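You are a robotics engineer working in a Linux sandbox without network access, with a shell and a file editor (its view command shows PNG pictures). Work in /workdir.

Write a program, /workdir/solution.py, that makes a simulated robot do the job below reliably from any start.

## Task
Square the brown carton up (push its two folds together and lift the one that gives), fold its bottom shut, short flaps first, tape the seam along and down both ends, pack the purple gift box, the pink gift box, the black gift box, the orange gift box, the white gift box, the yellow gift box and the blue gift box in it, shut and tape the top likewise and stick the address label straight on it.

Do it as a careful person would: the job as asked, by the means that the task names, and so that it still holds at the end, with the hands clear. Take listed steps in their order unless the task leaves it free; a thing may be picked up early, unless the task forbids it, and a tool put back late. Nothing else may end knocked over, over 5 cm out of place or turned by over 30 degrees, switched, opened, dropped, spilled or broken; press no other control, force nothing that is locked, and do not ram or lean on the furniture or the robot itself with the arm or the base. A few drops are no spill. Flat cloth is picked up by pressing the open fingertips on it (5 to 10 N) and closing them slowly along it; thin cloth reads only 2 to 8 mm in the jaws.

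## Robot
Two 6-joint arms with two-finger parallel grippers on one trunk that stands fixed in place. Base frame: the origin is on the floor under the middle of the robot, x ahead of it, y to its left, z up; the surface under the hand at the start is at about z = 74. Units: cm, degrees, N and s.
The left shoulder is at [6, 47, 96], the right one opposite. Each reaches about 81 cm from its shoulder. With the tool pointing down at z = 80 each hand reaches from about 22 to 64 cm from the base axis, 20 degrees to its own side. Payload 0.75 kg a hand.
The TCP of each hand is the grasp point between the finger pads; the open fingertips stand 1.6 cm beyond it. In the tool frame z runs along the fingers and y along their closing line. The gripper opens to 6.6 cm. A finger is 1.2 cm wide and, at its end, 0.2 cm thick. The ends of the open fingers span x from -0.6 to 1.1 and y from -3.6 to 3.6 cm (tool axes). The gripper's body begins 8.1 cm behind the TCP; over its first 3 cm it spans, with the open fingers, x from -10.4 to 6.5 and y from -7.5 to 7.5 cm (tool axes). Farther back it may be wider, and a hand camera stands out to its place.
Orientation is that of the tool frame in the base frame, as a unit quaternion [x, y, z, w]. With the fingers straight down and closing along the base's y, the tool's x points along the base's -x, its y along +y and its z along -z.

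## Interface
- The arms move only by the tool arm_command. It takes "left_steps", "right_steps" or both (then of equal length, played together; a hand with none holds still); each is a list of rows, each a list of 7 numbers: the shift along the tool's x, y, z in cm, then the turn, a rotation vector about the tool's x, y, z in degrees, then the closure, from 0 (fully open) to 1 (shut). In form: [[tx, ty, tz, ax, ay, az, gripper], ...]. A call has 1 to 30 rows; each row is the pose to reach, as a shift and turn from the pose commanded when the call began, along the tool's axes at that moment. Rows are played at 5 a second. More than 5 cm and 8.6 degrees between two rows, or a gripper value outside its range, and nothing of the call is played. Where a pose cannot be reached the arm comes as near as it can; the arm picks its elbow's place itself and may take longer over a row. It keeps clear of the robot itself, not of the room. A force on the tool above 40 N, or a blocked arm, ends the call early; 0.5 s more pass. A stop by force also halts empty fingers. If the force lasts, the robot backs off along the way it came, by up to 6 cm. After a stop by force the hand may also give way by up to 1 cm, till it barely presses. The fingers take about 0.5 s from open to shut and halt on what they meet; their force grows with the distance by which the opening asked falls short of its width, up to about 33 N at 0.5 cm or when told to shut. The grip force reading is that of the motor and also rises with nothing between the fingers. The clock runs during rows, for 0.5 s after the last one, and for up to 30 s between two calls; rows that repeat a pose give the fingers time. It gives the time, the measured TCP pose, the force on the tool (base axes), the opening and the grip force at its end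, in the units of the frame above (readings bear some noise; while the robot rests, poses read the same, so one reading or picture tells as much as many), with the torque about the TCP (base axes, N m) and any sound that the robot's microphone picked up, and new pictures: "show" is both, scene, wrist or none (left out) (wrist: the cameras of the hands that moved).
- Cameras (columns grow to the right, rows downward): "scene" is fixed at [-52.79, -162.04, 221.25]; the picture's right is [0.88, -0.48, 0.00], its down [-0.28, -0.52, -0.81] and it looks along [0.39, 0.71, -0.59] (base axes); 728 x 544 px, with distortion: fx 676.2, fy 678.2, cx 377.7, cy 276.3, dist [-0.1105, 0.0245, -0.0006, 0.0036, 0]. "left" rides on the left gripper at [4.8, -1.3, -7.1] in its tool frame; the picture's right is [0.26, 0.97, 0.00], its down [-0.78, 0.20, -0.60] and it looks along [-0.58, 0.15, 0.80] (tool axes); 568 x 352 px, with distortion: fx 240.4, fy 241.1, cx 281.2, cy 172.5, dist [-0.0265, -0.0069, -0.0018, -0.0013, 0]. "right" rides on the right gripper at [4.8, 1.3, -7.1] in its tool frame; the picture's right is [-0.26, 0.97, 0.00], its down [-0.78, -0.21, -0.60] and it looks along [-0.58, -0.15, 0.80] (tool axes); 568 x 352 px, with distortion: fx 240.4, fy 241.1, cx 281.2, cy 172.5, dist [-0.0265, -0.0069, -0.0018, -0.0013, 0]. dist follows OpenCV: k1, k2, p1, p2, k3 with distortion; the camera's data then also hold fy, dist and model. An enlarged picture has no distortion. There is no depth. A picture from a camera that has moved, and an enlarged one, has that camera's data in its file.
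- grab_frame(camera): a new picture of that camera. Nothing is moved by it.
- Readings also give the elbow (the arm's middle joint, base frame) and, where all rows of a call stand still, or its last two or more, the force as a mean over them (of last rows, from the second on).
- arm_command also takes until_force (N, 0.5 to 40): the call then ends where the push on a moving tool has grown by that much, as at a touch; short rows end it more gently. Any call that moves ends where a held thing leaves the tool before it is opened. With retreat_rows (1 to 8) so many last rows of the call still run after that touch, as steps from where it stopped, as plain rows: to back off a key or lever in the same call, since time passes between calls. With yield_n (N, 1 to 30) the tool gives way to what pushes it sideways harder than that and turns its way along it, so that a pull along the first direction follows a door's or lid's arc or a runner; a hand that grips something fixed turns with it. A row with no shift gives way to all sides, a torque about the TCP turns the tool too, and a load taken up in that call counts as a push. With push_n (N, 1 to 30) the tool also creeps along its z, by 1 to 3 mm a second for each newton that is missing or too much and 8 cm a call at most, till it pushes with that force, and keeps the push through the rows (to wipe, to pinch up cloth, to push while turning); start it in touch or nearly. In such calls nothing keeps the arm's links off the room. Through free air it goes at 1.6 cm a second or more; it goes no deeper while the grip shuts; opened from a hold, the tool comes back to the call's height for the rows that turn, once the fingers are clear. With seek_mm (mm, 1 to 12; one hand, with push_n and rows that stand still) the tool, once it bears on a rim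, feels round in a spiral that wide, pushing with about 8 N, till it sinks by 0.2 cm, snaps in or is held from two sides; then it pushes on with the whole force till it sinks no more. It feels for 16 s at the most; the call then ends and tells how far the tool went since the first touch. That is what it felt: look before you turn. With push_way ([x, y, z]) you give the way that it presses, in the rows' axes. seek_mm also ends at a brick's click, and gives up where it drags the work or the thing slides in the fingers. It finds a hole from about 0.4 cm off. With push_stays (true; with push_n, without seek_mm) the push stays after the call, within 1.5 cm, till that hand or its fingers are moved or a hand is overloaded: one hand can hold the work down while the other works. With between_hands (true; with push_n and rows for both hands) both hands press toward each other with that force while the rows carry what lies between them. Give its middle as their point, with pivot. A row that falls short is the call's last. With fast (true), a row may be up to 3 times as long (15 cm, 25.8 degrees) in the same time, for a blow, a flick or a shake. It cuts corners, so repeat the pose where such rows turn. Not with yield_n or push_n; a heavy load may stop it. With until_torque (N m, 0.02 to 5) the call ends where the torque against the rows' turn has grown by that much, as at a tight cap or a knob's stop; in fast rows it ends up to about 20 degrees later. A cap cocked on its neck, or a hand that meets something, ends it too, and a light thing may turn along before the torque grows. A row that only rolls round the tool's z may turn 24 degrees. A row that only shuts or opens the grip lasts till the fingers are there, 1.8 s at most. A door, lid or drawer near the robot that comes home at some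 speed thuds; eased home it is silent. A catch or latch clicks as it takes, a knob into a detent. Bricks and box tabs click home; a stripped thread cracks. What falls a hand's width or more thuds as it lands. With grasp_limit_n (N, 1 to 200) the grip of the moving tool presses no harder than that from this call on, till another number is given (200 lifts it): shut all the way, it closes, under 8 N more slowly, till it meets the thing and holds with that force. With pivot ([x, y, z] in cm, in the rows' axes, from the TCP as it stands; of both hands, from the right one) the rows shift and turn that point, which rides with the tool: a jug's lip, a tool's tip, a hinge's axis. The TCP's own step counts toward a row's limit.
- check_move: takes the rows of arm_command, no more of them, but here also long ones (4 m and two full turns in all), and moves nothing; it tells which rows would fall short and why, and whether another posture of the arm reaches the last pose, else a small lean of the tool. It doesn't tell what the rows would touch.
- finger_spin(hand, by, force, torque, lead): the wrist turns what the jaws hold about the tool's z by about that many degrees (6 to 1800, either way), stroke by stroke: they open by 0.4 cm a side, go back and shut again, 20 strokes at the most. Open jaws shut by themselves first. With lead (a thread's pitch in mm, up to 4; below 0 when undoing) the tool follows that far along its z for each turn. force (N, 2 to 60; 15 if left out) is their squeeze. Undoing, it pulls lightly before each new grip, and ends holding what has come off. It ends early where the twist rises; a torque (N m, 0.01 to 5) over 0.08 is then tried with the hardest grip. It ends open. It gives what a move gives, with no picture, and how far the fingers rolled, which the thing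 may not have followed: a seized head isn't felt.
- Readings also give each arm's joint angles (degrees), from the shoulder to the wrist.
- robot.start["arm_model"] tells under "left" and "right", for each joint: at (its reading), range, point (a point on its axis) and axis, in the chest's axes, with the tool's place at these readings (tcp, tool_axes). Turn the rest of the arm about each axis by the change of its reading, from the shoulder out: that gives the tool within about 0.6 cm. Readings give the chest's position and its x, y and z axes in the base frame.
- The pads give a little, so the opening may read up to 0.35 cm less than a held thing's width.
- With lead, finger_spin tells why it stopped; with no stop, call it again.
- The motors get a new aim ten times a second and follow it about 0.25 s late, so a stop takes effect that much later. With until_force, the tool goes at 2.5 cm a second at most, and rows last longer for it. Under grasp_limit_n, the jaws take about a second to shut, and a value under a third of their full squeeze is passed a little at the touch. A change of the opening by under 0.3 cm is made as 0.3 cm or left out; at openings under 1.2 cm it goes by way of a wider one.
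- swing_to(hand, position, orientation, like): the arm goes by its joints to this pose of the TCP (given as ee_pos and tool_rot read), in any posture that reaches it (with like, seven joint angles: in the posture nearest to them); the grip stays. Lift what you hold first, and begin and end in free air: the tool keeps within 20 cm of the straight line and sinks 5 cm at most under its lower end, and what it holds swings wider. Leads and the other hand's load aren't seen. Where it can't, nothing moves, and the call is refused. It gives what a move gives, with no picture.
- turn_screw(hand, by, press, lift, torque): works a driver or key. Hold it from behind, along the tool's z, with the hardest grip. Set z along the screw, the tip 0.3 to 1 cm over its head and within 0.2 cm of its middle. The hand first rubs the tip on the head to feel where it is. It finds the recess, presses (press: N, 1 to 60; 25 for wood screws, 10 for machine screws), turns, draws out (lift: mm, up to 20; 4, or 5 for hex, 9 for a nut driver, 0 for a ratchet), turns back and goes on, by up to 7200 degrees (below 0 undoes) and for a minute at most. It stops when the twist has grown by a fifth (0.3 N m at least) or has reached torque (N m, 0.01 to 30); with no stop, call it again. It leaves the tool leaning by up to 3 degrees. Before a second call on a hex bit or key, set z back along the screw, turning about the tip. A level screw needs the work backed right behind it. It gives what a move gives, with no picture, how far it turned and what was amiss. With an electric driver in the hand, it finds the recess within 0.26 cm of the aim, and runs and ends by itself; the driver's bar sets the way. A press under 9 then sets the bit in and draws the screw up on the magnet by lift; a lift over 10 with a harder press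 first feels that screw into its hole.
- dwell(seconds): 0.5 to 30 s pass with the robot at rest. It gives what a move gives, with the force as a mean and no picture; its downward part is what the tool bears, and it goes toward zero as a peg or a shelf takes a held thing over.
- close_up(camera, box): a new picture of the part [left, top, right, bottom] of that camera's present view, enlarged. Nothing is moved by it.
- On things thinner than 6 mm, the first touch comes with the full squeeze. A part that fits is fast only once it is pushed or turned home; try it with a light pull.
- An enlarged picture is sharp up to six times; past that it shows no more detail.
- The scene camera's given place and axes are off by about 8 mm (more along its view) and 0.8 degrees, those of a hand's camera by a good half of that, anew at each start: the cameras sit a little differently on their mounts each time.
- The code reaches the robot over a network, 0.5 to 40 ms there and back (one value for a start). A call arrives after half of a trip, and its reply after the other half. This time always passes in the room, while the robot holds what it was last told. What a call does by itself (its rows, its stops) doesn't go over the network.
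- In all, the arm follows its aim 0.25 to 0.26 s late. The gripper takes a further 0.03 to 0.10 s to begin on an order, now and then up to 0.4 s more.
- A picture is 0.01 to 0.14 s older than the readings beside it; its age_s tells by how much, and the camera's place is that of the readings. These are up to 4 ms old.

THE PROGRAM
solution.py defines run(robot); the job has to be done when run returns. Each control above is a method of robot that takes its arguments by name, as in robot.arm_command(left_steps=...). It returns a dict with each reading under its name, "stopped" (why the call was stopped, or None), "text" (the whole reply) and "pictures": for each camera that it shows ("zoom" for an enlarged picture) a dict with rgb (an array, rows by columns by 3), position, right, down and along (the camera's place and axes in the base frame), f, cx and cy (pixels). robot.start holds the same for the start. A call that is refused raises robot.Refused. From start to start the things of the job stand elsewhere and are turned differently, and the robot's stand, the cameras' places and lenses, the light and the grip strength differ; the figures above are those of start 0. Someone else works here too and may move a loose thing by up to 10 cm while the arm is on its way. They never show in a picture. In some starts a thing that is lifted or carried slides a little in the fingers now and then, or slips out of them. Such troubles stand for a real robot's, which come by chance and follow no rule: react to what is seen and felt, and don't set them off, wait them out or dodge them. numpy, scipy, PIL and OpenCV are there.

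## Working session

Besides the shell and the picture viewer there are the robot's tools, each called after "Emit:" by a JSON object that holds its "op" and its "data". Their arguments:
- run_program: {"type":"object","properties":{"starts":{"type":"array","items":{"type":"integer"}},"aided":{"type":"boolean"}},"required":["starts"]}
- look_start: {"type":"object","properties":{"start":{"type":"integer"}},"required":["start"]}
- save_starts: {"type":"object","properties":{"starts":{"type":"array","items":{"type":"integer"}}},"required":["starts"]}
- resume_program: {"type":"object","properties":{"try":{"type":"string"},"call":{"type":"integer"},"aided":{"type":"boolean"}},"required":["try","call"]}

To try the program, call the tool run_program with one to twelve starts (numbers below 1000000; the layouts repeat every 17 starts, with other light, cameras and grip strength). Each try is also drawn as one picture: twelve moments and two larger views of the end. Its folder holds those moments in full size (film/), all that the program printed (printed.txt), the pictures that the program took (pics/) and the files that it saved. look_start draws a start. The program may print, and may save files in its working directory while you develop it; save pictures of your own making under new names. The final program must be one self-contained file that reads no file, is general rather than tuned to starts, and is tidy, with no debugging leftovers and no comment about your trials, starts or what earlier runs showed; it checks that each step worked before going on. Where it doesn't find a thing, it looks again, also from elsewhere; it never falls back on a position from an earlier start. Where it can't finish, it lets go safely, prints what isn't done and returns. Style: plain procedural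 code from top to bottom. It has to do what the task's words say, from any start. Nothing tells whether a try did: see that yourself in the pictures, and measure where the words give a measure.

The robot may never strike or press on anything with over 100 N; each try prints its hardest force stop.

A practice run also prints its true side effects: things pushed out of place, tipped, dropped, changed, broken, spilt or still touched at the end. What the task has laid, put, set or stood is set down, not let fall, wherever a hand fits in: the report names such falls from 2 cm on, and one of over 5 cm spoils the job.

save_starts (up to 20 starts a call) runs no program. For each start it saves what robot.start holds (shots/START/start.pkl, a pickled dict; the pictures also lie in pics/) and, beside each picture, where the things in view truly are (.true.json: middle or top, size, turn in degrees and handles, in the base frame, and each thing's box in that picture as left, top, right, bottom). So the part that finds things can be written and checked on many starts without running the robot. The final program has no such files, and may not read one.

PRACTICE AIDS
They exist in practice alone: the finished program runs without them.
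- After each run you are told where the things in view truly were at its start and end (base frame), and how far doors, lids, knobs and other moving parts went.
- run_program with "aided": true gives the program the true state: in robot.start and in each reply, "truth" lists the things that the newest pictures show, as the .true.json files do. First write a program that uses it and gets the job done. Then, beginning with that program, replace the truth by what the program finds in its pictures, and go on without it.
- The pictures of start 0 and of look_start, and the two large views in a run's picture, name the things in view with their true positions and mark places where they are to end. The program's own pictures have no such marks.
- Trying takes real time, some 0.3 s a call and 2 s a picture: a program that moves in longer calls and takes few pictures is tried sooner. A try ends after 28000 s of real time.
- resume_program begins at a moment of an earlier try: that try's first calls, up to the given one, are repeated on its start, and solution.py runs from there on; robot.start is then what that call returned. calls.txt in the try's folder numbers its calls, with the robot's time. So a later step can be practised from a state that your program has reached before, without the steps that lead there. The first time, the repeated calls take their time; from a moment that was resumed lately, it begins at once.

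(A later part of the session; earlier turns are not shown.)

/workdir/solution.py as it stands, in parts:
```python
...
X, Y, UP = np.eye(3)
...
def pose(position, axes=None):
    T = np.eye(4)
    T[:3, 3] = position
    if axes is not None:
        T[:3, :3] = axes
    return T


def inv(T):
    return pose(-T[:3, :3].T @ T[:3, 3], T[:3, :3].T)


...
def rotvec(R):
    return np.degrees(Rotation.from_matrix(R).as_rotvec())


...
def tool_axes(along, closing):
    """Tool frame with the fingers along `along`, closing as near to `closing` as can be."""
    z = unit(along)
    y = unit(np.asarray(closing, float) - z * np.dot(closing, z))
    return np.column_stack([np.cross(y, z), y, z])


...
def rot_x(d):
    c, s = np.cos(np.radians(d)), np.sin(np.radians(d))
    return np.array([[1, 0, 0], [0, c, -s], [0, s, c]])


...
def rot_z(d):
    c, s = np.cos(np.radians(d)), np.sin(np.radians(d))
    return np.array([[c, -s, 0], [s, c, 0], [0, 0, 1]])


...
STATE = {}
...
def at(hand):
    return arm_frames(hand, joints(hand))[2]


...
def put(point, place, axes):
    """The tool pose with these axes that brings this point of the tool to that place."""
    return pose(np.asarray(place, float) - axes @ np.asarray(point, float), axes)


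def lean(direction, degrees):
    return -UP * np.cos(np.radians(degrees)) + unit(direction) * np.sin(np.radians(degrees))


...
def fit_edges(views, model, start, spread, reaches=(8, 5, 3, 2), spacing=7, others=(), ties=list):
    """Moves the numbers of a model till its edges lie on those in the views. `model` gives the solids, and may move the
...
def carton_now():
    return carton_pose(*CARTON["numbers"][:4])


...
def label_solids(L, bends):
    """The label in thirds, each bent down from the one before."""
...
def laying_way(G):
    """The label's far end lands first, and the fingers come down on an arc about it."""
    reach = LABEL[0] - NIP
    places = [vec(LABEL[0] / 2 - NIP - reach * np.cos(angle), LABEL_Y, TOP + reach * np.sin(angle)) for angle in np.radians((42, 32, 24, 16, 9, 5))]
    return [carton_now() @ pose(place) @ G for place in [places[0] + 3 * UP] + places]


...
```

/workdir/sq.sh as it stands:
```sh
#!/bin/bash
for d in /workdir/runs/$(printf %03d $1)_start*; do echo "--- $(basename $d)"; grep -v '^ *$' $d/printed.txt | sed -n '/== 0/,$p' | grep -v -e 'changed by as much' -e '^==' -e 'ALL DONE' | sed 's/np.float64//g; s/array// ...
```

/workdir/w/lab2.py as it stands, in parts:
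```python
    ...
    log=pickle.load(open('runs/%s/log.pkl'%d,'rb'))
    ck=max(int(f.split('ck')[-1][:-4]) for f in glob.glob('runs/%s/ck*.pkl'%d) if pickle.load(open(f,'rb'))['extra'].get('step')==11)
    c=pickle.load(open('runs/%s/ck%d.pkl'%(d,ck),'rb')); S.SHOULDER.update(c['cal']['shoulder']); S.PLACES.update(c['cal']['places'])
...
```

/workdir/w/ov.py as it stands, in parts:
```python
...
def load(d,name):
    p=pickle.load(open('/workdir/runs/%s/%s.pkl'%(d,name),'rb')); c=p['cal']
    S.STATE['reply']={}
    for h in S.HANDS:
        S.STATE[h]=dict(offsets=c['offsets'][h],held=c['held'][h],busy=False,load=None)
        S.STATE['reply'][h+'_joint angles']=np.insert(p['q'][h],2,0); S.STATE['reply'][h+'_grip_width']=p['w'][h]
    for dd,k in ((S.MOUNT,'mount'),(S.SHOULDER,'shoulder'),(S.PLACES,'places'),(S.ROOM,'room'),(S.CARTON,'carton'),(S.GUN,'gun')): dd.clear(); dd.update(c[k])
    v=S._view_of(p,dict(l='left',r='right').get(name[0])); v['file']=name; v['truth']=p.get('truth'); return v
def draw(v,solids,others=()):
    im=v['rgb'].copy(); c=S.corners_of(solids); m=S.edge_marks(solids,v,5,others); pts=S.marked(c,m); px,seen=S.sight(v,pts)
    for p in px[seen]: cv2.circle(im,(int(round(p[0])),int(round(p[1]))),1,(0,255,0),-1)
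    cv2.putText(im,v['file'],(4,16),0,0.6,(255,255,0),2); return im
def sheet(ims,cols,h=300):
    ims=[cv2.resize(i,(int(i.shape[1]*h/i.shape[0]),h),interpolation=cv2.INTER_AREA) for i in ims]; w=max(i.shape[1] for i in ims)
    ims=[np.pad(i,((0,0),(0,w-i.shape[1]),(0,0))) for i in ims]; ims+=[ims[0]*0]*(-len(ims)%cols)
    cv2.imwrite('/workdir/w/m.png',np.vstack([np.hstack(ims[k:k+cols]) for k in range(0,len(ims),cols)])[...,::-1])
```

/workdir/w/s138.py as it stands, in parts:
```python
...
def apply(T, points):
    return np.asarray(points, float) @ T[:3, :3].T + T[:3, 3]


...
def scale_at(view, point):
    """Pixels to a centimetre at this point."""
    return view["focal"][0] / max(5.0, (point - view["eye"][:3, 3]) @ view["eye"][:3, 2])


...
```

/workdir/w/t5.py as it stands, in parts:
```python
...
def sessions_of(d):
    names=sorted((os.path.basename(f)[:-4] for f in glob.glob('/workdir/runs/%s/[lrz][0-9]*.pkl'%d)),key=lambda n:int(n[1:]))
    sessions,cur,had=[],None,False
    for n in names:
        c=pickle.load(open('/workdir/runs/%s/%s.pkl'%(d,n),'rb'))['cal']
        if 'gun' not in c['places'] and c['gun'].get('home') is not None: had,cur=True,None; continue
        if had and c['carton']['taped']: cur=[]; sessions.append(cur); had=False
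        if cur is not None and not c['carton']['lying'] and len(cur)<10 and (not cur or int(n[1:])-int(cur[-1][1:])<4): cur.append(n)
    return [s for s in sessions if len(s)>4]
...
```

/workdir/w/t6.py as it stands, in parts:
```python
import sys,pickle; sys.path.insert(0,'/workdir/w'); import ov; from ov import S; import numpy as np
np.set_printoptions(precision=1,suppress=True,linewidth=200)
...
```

```bash
cd /workdir && cat > w/lab1.py <<'E'
import sys,glob,os,re,time; sys.path.insert(0,'/workdir/w'); from ov import *
np.set_printoptions(precision=1,suppress=True,linewidth=200)
from solution import vec,pose,rot_z,rot_x,UP,inv,apply,X
_ab=S.arm_balls
def ab(h,q): S.STATE[h]['held']=np.zeros((0,4)); return _ab(h,q)
S.arm_balls=ab
def grip(pitch, slant, flip): return S.put(S.TIP, (1.5, 0, 0), S.tool_axes(rot_z(slant) @ S.lean(X, 90 - pitch), flip * UP))
ims=[]
for d in sys.argv[1:]:
    fs=sorted((int(os.path.basename(f)[1:-4]),os.path.basename(f)[:-4]) for f in glob.glob('runs/%s/[rz][0-9]*.pkl'%d))
    ck=max([int(f.split('ck')[-1][:-4]) for f in glob.glob('runs/%s/ck*.pkl'%d) if pickle.load(open(f,'rb'))['extra'].get('step')==11],default=None)
    if ck is None: continue
    r=next(n for k,n in fs if k>ck and n[0]=='r' and pickle.load(open('runs/%s/%s.pkl'%(d,n),'rb'))['w']['left']<0.3)
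    views=[load(d,r),load(d,'z%03d'%(int(r[1:])+1))]
    T=S.at('left'); C=S.carton_now()
    styles=[(p,s,f) for s in (0,-20,20,-35,35) for p in (22,30,40) for f in (1,-1)]
    style=min(styles,key=lambda st:np.linalg.norm(S.rotvec(S.laying_way(grip(*st))[0][:3,:3].T@T[:3,:3])))
    L=T@inv(grip(0,*style[1:]))
    slid=lambda x:pose((x[0]+1.5,x[1],0),rot_z(x[2]))@pose((-1.5,0,0))
    model=lambda x:S.label_solids(L@slid(x)@pose(x[5]*UP,rot_x(x[6])),(x[3],x[4],x[4]/2))
    t=time.process_time()
    fits=sorted((S.fit_edges(views,model,(o,0,yaw,b,12,0,0),(0.7,0.7,7,5,8,0.4,4),(16,10,6,4,3,2)) for yaw in (0,-12,12,-25,25,-38,38) for o,b in ((0,0),(1.1,0),(1.1,25))),key=lambda f:-f[2])
    print(d,r,style,[(f[0],round(f[2],2)) for f in fits[:2]],'%.1fs'%(time.process_time()-t))
    ims+=[draw(v,model(fits[0][0])) for v in views]
sheet(ims,8,200)
E
OMP_NUM_THREADS=1 python3 w/lab1.py $(cd runs; ls -d 135_* 123_*) 2>&1 | sed 's/np.float64//g; s/array//g; s/[()]//g; s/  */ /g' | cut -c1-150
```

```text
123_start200 r532 22, 0, 1 [[-0.5, -0.3, -1.3, -1.1, 11.3, 0.2, -0.2], 0.7, [-0.5, -0.3, -1.6, -1.4, 11.2, 0.2, -0.2], 0.69] 0.7s
123_start201 r656 22, 0, 1 [[-0.4, -0.5, -1.3, -0.8, 11.5, 0.3, -0.8], 0.78, [-0.4, -0.5, -1.5, -0.8, 11.3, 0.2, -0.8], 0.76] 0.6s
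123_start202 r598 40, 0, 1 [[ 1.3, -0.1, 3. , 4.1, 17.6, 0.2, 6.1], 0.58, [-0. , 0.3, -0.7, 2.4, 5.9, -0.4, 0.6], 0.56] 0.7s
123_start203 r547 22, 0, 1 [[-0.2, 0. , -0.6, -0.1, 10.8, 0.1, 0.9], 0.52, [-0.1, 0.2, -1.5, -1.5, 13. , -0.1, 1.4], 0.49] 0.8s
123_start204 r560 40, 0, 1 [[-0.5, -0.4, -1.4, -1.2, 9.3, 0. , -0.8], 0.8, [ 1.4, -0.4, -0.8, 0.3, 17.8, 0.1, -0.5], 0.78] 0.6s
123_start205 r574 22, 0, 1 [[-0.2, -0.5, -0.5, -0.3, 13.6, 0.5, -0. ], 0.63, [-0.4, -0.4, -1. , -0.5, 12.6, 0.4, -0. ], 0.6] 0.8s
123_start206 r587 40, -35, 1 [[ 1. , 0. , -0.8, 9.2, 19. , -0.1, 3. ], 0.83, [ 1. , -0. , -0.6, 14.5, 21.1, 0.3, 4.1], 0.81] 0.6s
123_start207 r542 22, 0, 1 [[-0.3, 0.3, -0.7, -0.3, 13.3, -0.2, 1. ], 0.6, [-0.3, 0.3, -0.8, -0.4, 13.4, -0.2, 1. ], 0.6] 0.8s
123_start208 r706 22, 0, 1 [[ 1.5, 0. , -0.7, 4.8, 10.7, 0.2, 0.5], 0.54, [ 0. , 0. , -0.6, 0.3, 12.4, 0.2, 0.3], 0.5] 0.8s
135_start300 r565 22, 0, 1 [[ 0.1, -0.4, -0.3, -0.2, 13.2, 0.4, -0.1], 0.67, [ 0.1, -0.4, -0.2, -0.1, 13.2, 0.4, -0.1], 0.66] 0.8s
135_start301 r553 40, 35, 1 [[ 1.4, -0.5, -6. , -1. , 9.8, 0. , 0.4], 0.82, [ 1.4, -0.5, -5.1, -0.4, 9.7, 0. , 0.5], 0.79] 0.6s
135_start302 r565 22, 0, 1 [[ 1.3, -0. , -0.3, 5.3, 10.3, 0. , -0.1], 0.61, [-0.2, -0. , -0.2, 0.8, 12.4, -0. , 0. ], 0.6] 0.8s
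135_start303 r573 22, 0, 1 [[ 0. , -0.8, 0.1, -1.1, 15.3, 0.6, 0.9], 0.49, [ 0. , -0.8, 0.1, -0.9, 14.7, 0.6, 1. ], 0.49] 0.8s
135_start304 r614 40, -20, 1 [[ 1.3, -0.3, -2.5, 4.6, 7.9, 0.2, 0.9], 0.58, [ 1.3, -0.4, -2.2, 4.7, 8.2, 0.3, 0.9], 0.58] 0.9s
135_start305 r546 22, 0, 1 [[-0.3, -0.4, -0.8, -0.9, 11.6, 0.4, -1.6], 0.79, [ 1.4, 0.2, 1.1, 4.1, 17.4, -0.2, 1.8], 0.71] 0.7s
135_start306 r634 40, 0, 1 [[-0. , -0.7, -1.8, -1.1, 8.7, 0.1, -1. ], 0.82, [ 0.3, -0.4, -0.1, 3.5, 4.3, -0.2, 0.5], 0.74] 0.6s
135_start307 r638 22, 0, 1 [[-0.5, -0.2, -0.7, -1.5, 11.9, 0.3, -1.3], 0.8, [ 1.5, 0. , 0.3, 0.9, 23.4, 0.1, 0.9], 0.72] 0.7s
135_start308 r637 40, -35, 1 [[ 0.9, -0.4, -33.1, 39.9, -6.3, 0.4, 2.7], 0.63, [ 1.7, 0.7, -34.7, 40. , -5.6, 0.6, -5.7], 0.6] 0.8s
135_start309 r579 22, 0, 1 [[-0.5, -0.1, -1.3, -1.7, 12.1, 0.4, 0.2], 0.59, [-0.5, -0.2, -1.1, -1.5, 12. , 0.4, 0.2], 0.58] 0.7s
```

View /workdir/w/m.png

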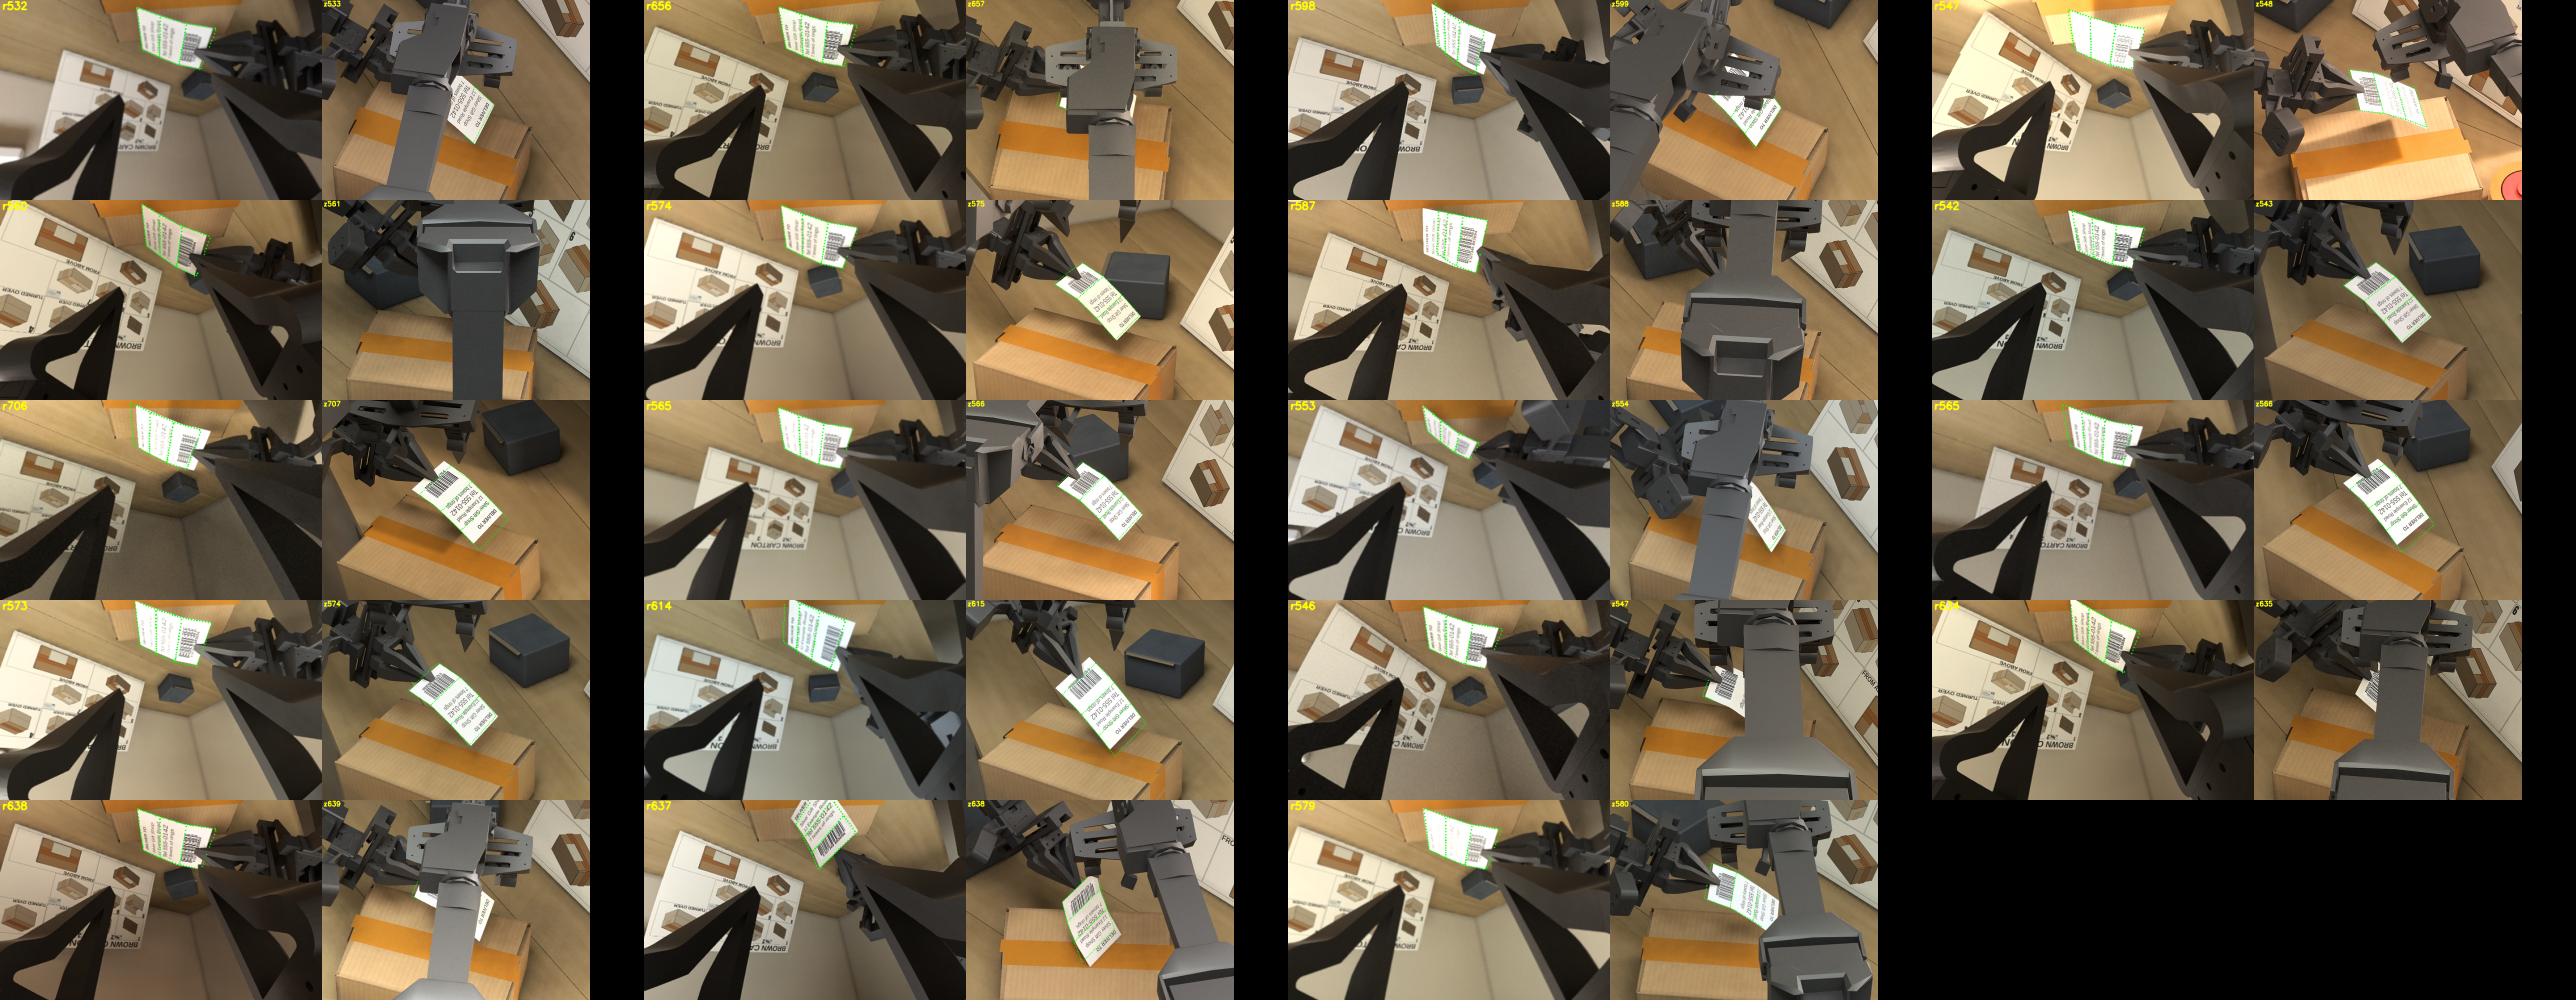

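```bash
cd /workdir && python3 - <<'E'
s=open('w/lab1.py').read()
s=s.replace("    t=time.process_time()\n","""    t=time.process_time()
    mid=apply(L,(5.7,0,-1))
    views=[dict(v,tone=cv2.morphologyEx(v['tone'],cv2.MORPH_CLOSE,cv2.getStructuringElement(cv2.MORPH_ELLIPSE,(2*int(0.45*S.scale_at(v,mid))+1,)*2))) for v in views]
    for v in views: v['rgb']=(v['tone']**2).astype(np.uint8)
""")
s=s.replace("sheet(ims,8,200)","sheet(ims[:8]+ims[-20:],7,200)")
open('w/lab1.py','w').write(s)
E
OMP_NUM_THREADS=1 python3 w/lab1.py $(cd runs; ls -d 135_* 123_*) 2>&1 | sed 's/np.float64//g; s/array//g; s/[()]//g; s/  */ /g' | cut -c1-150
```

```text
123_start200 r532 22, 0, 1 [[-0.2, -0.3, -0.4, 0.9, 11.2, 0.1, 0.2], 0.6, [-0.1, -0.3, -0.3, 1. , 11.2, 0.1, 0.2], 0.59] 0.8s
123_start201 r656 22, 0, 1 [[-0.3, -0.4, -1.4, 0. , 10.9, 0.2, -0.5], 0.58, [ 0. , -0.3, -0.8, 1.4, 11.6, 0. , 0.8], 0.56] 0.6s
123_start202 r598 40, 0, 1 [[-0.1, 0.3, -1.2, 0.7, 7. , -0.5, 0.5], 0.44, [-0.1, 0.3, -1.1, 1.1, 6.6, -0.5, 0.5], 0.44] 0.7s
123_start203 r547 22, 0, 1 [[ 0.2, 0.1, -0.6, 0.1, 13. , 0. , 1.2], 0.47, [ 0.3, 0.2, -0.7, 0. , 13.1, -0. , 1.3], 0.46] 0.8s
123_start204 r560 40, 0, 1 [[-0.2, -0.3, -0.3, 0.8, 9. , 0. , -0. ], 0.72, [-0.2, -0.3, -0.1, 0.9, 9. , 0. , -0.1], 0.72] 0.6s
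123_start205 r574 22, 0, 1 [[-0.3, -0.4, -1.2, -0.9, 13. , 0.4, -0.1], 0.53, [-0.3, -0.5, -0.9, -0.6, 13. , 0.5, -0.1], 0.52] 0.8s
123_start206 r587 40, -35, 1 [[ 1. , 0. , -1.5, 5.3, 2.4, -0.2, -0.1], 0.59, [ 1. , 0. , -1.6, 4.7, 3.2, -0.1, -0.1], 0.58] 0.6s
123_start207 r542 22, 0, 1 [[-0.2, 0.5, 0.7, 2.5, 12.6, -0.3, 1.6], 0.5, [-0.2, 0.5, 0.4, 2.2, 12.6, -0.3, 1.5], 0.5] 0.8s
123_start208 r706 22, 0, 1 [[-0.2, 0.2, -0.8, -0.6, 13. , -0. , 0.4], 0.43, [-0.1, -0.2, -1.2, -0.7, 12.3, 0.4, -0. ], 0.42] 0.8s
135_start300 r565 22, 0, 1 [[-0.1, -0.3, -0.8, -0.7, 12.9, 0.3, -0.2], 0.53, [-0.1, -0.3, -0.5, -0.4, 12.9, 0.3, -0.1], 0.53] 0.8s
135_start301 r553 40, 35, 1 [[ 1.3, 0.6, 40.3, -2.3, 20.1, 0.3, -9.5], 0.64, [ 1.4, -0.3, -7.3, -1.1, 9.8, -0.1, 0.6], 0.63] 0.6s
135_start302 r565 22, 0, 1 [[-0.3, -0.1, -1.1, -0.3, 11.8, 0.1, -0.4], 0.53, [-0.3, -0.2, -0.8, -0.1, 12. , 0.1, -0.4], 0.53] 0.9s
135_start303 r573 22, 0, 1 [[-0. , -1. , -0.3, -0.8, 13.2, 0.7, 0.7], 0.45, [-0. , -1. , -0.4, -0.8, 13.2, 0.7, 0.7], 0.45] 0.9s
135_start304 r614 40, -20, 1 [[-0.3, -0.4, -2.6, -0.7, 10.6, 0.4, 0.6], 0.45, [-0.3, -0.5, -2.6, -0.6, 10.6, 0.4, 0.6], 0.45] 0.9s
135_start305 r546 22, 0, 1 [[-0. , -0.3, 0.2, 0.8, 12.2, 0.4, -0.8], 0.57, [-0. , -0.3, 0.1, 0.7, 12.2, 0.3, -0.7], 0.56] 0.8s
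135_start306 r634 40, 0, 1 [[ 0. , -0.6, -2.1, -1.7, 9.2, -0. , -0.8], 0.6, [ 0. , -0.6, -2.3, -2.1, 9.5, -0. , -0.9], 0.6] 0.6s
135_start307 r638 22, 0, 1 [[-0.2, -0. , -0.1, 0.5, 12.2, 0.2, 0.3], 0.59, [-0.5, -0.1, -1. , -1.5, 11.8, 0.2, -0.8], 0.59] 0.7s
135_start308 r637 40, -35, 1 [[ 0.7, -0.7, -33.9, 39. , -17.2, 0.6, -0.6], 0.56, [ 0.7, -0.7, -33.8, 38.9, -17. , 0.6, -0.6], 0.55] 0.8s
135_start309 r579 22, 0, 1 [[-0.4, -0.1, 0. , -0.7, 13.6, 0.4, 0.3], 0.54, [-0.4, -0.2, 0.5, -0.2, 13.6, 0.4, 0.3], 0.54] 0.9s
```

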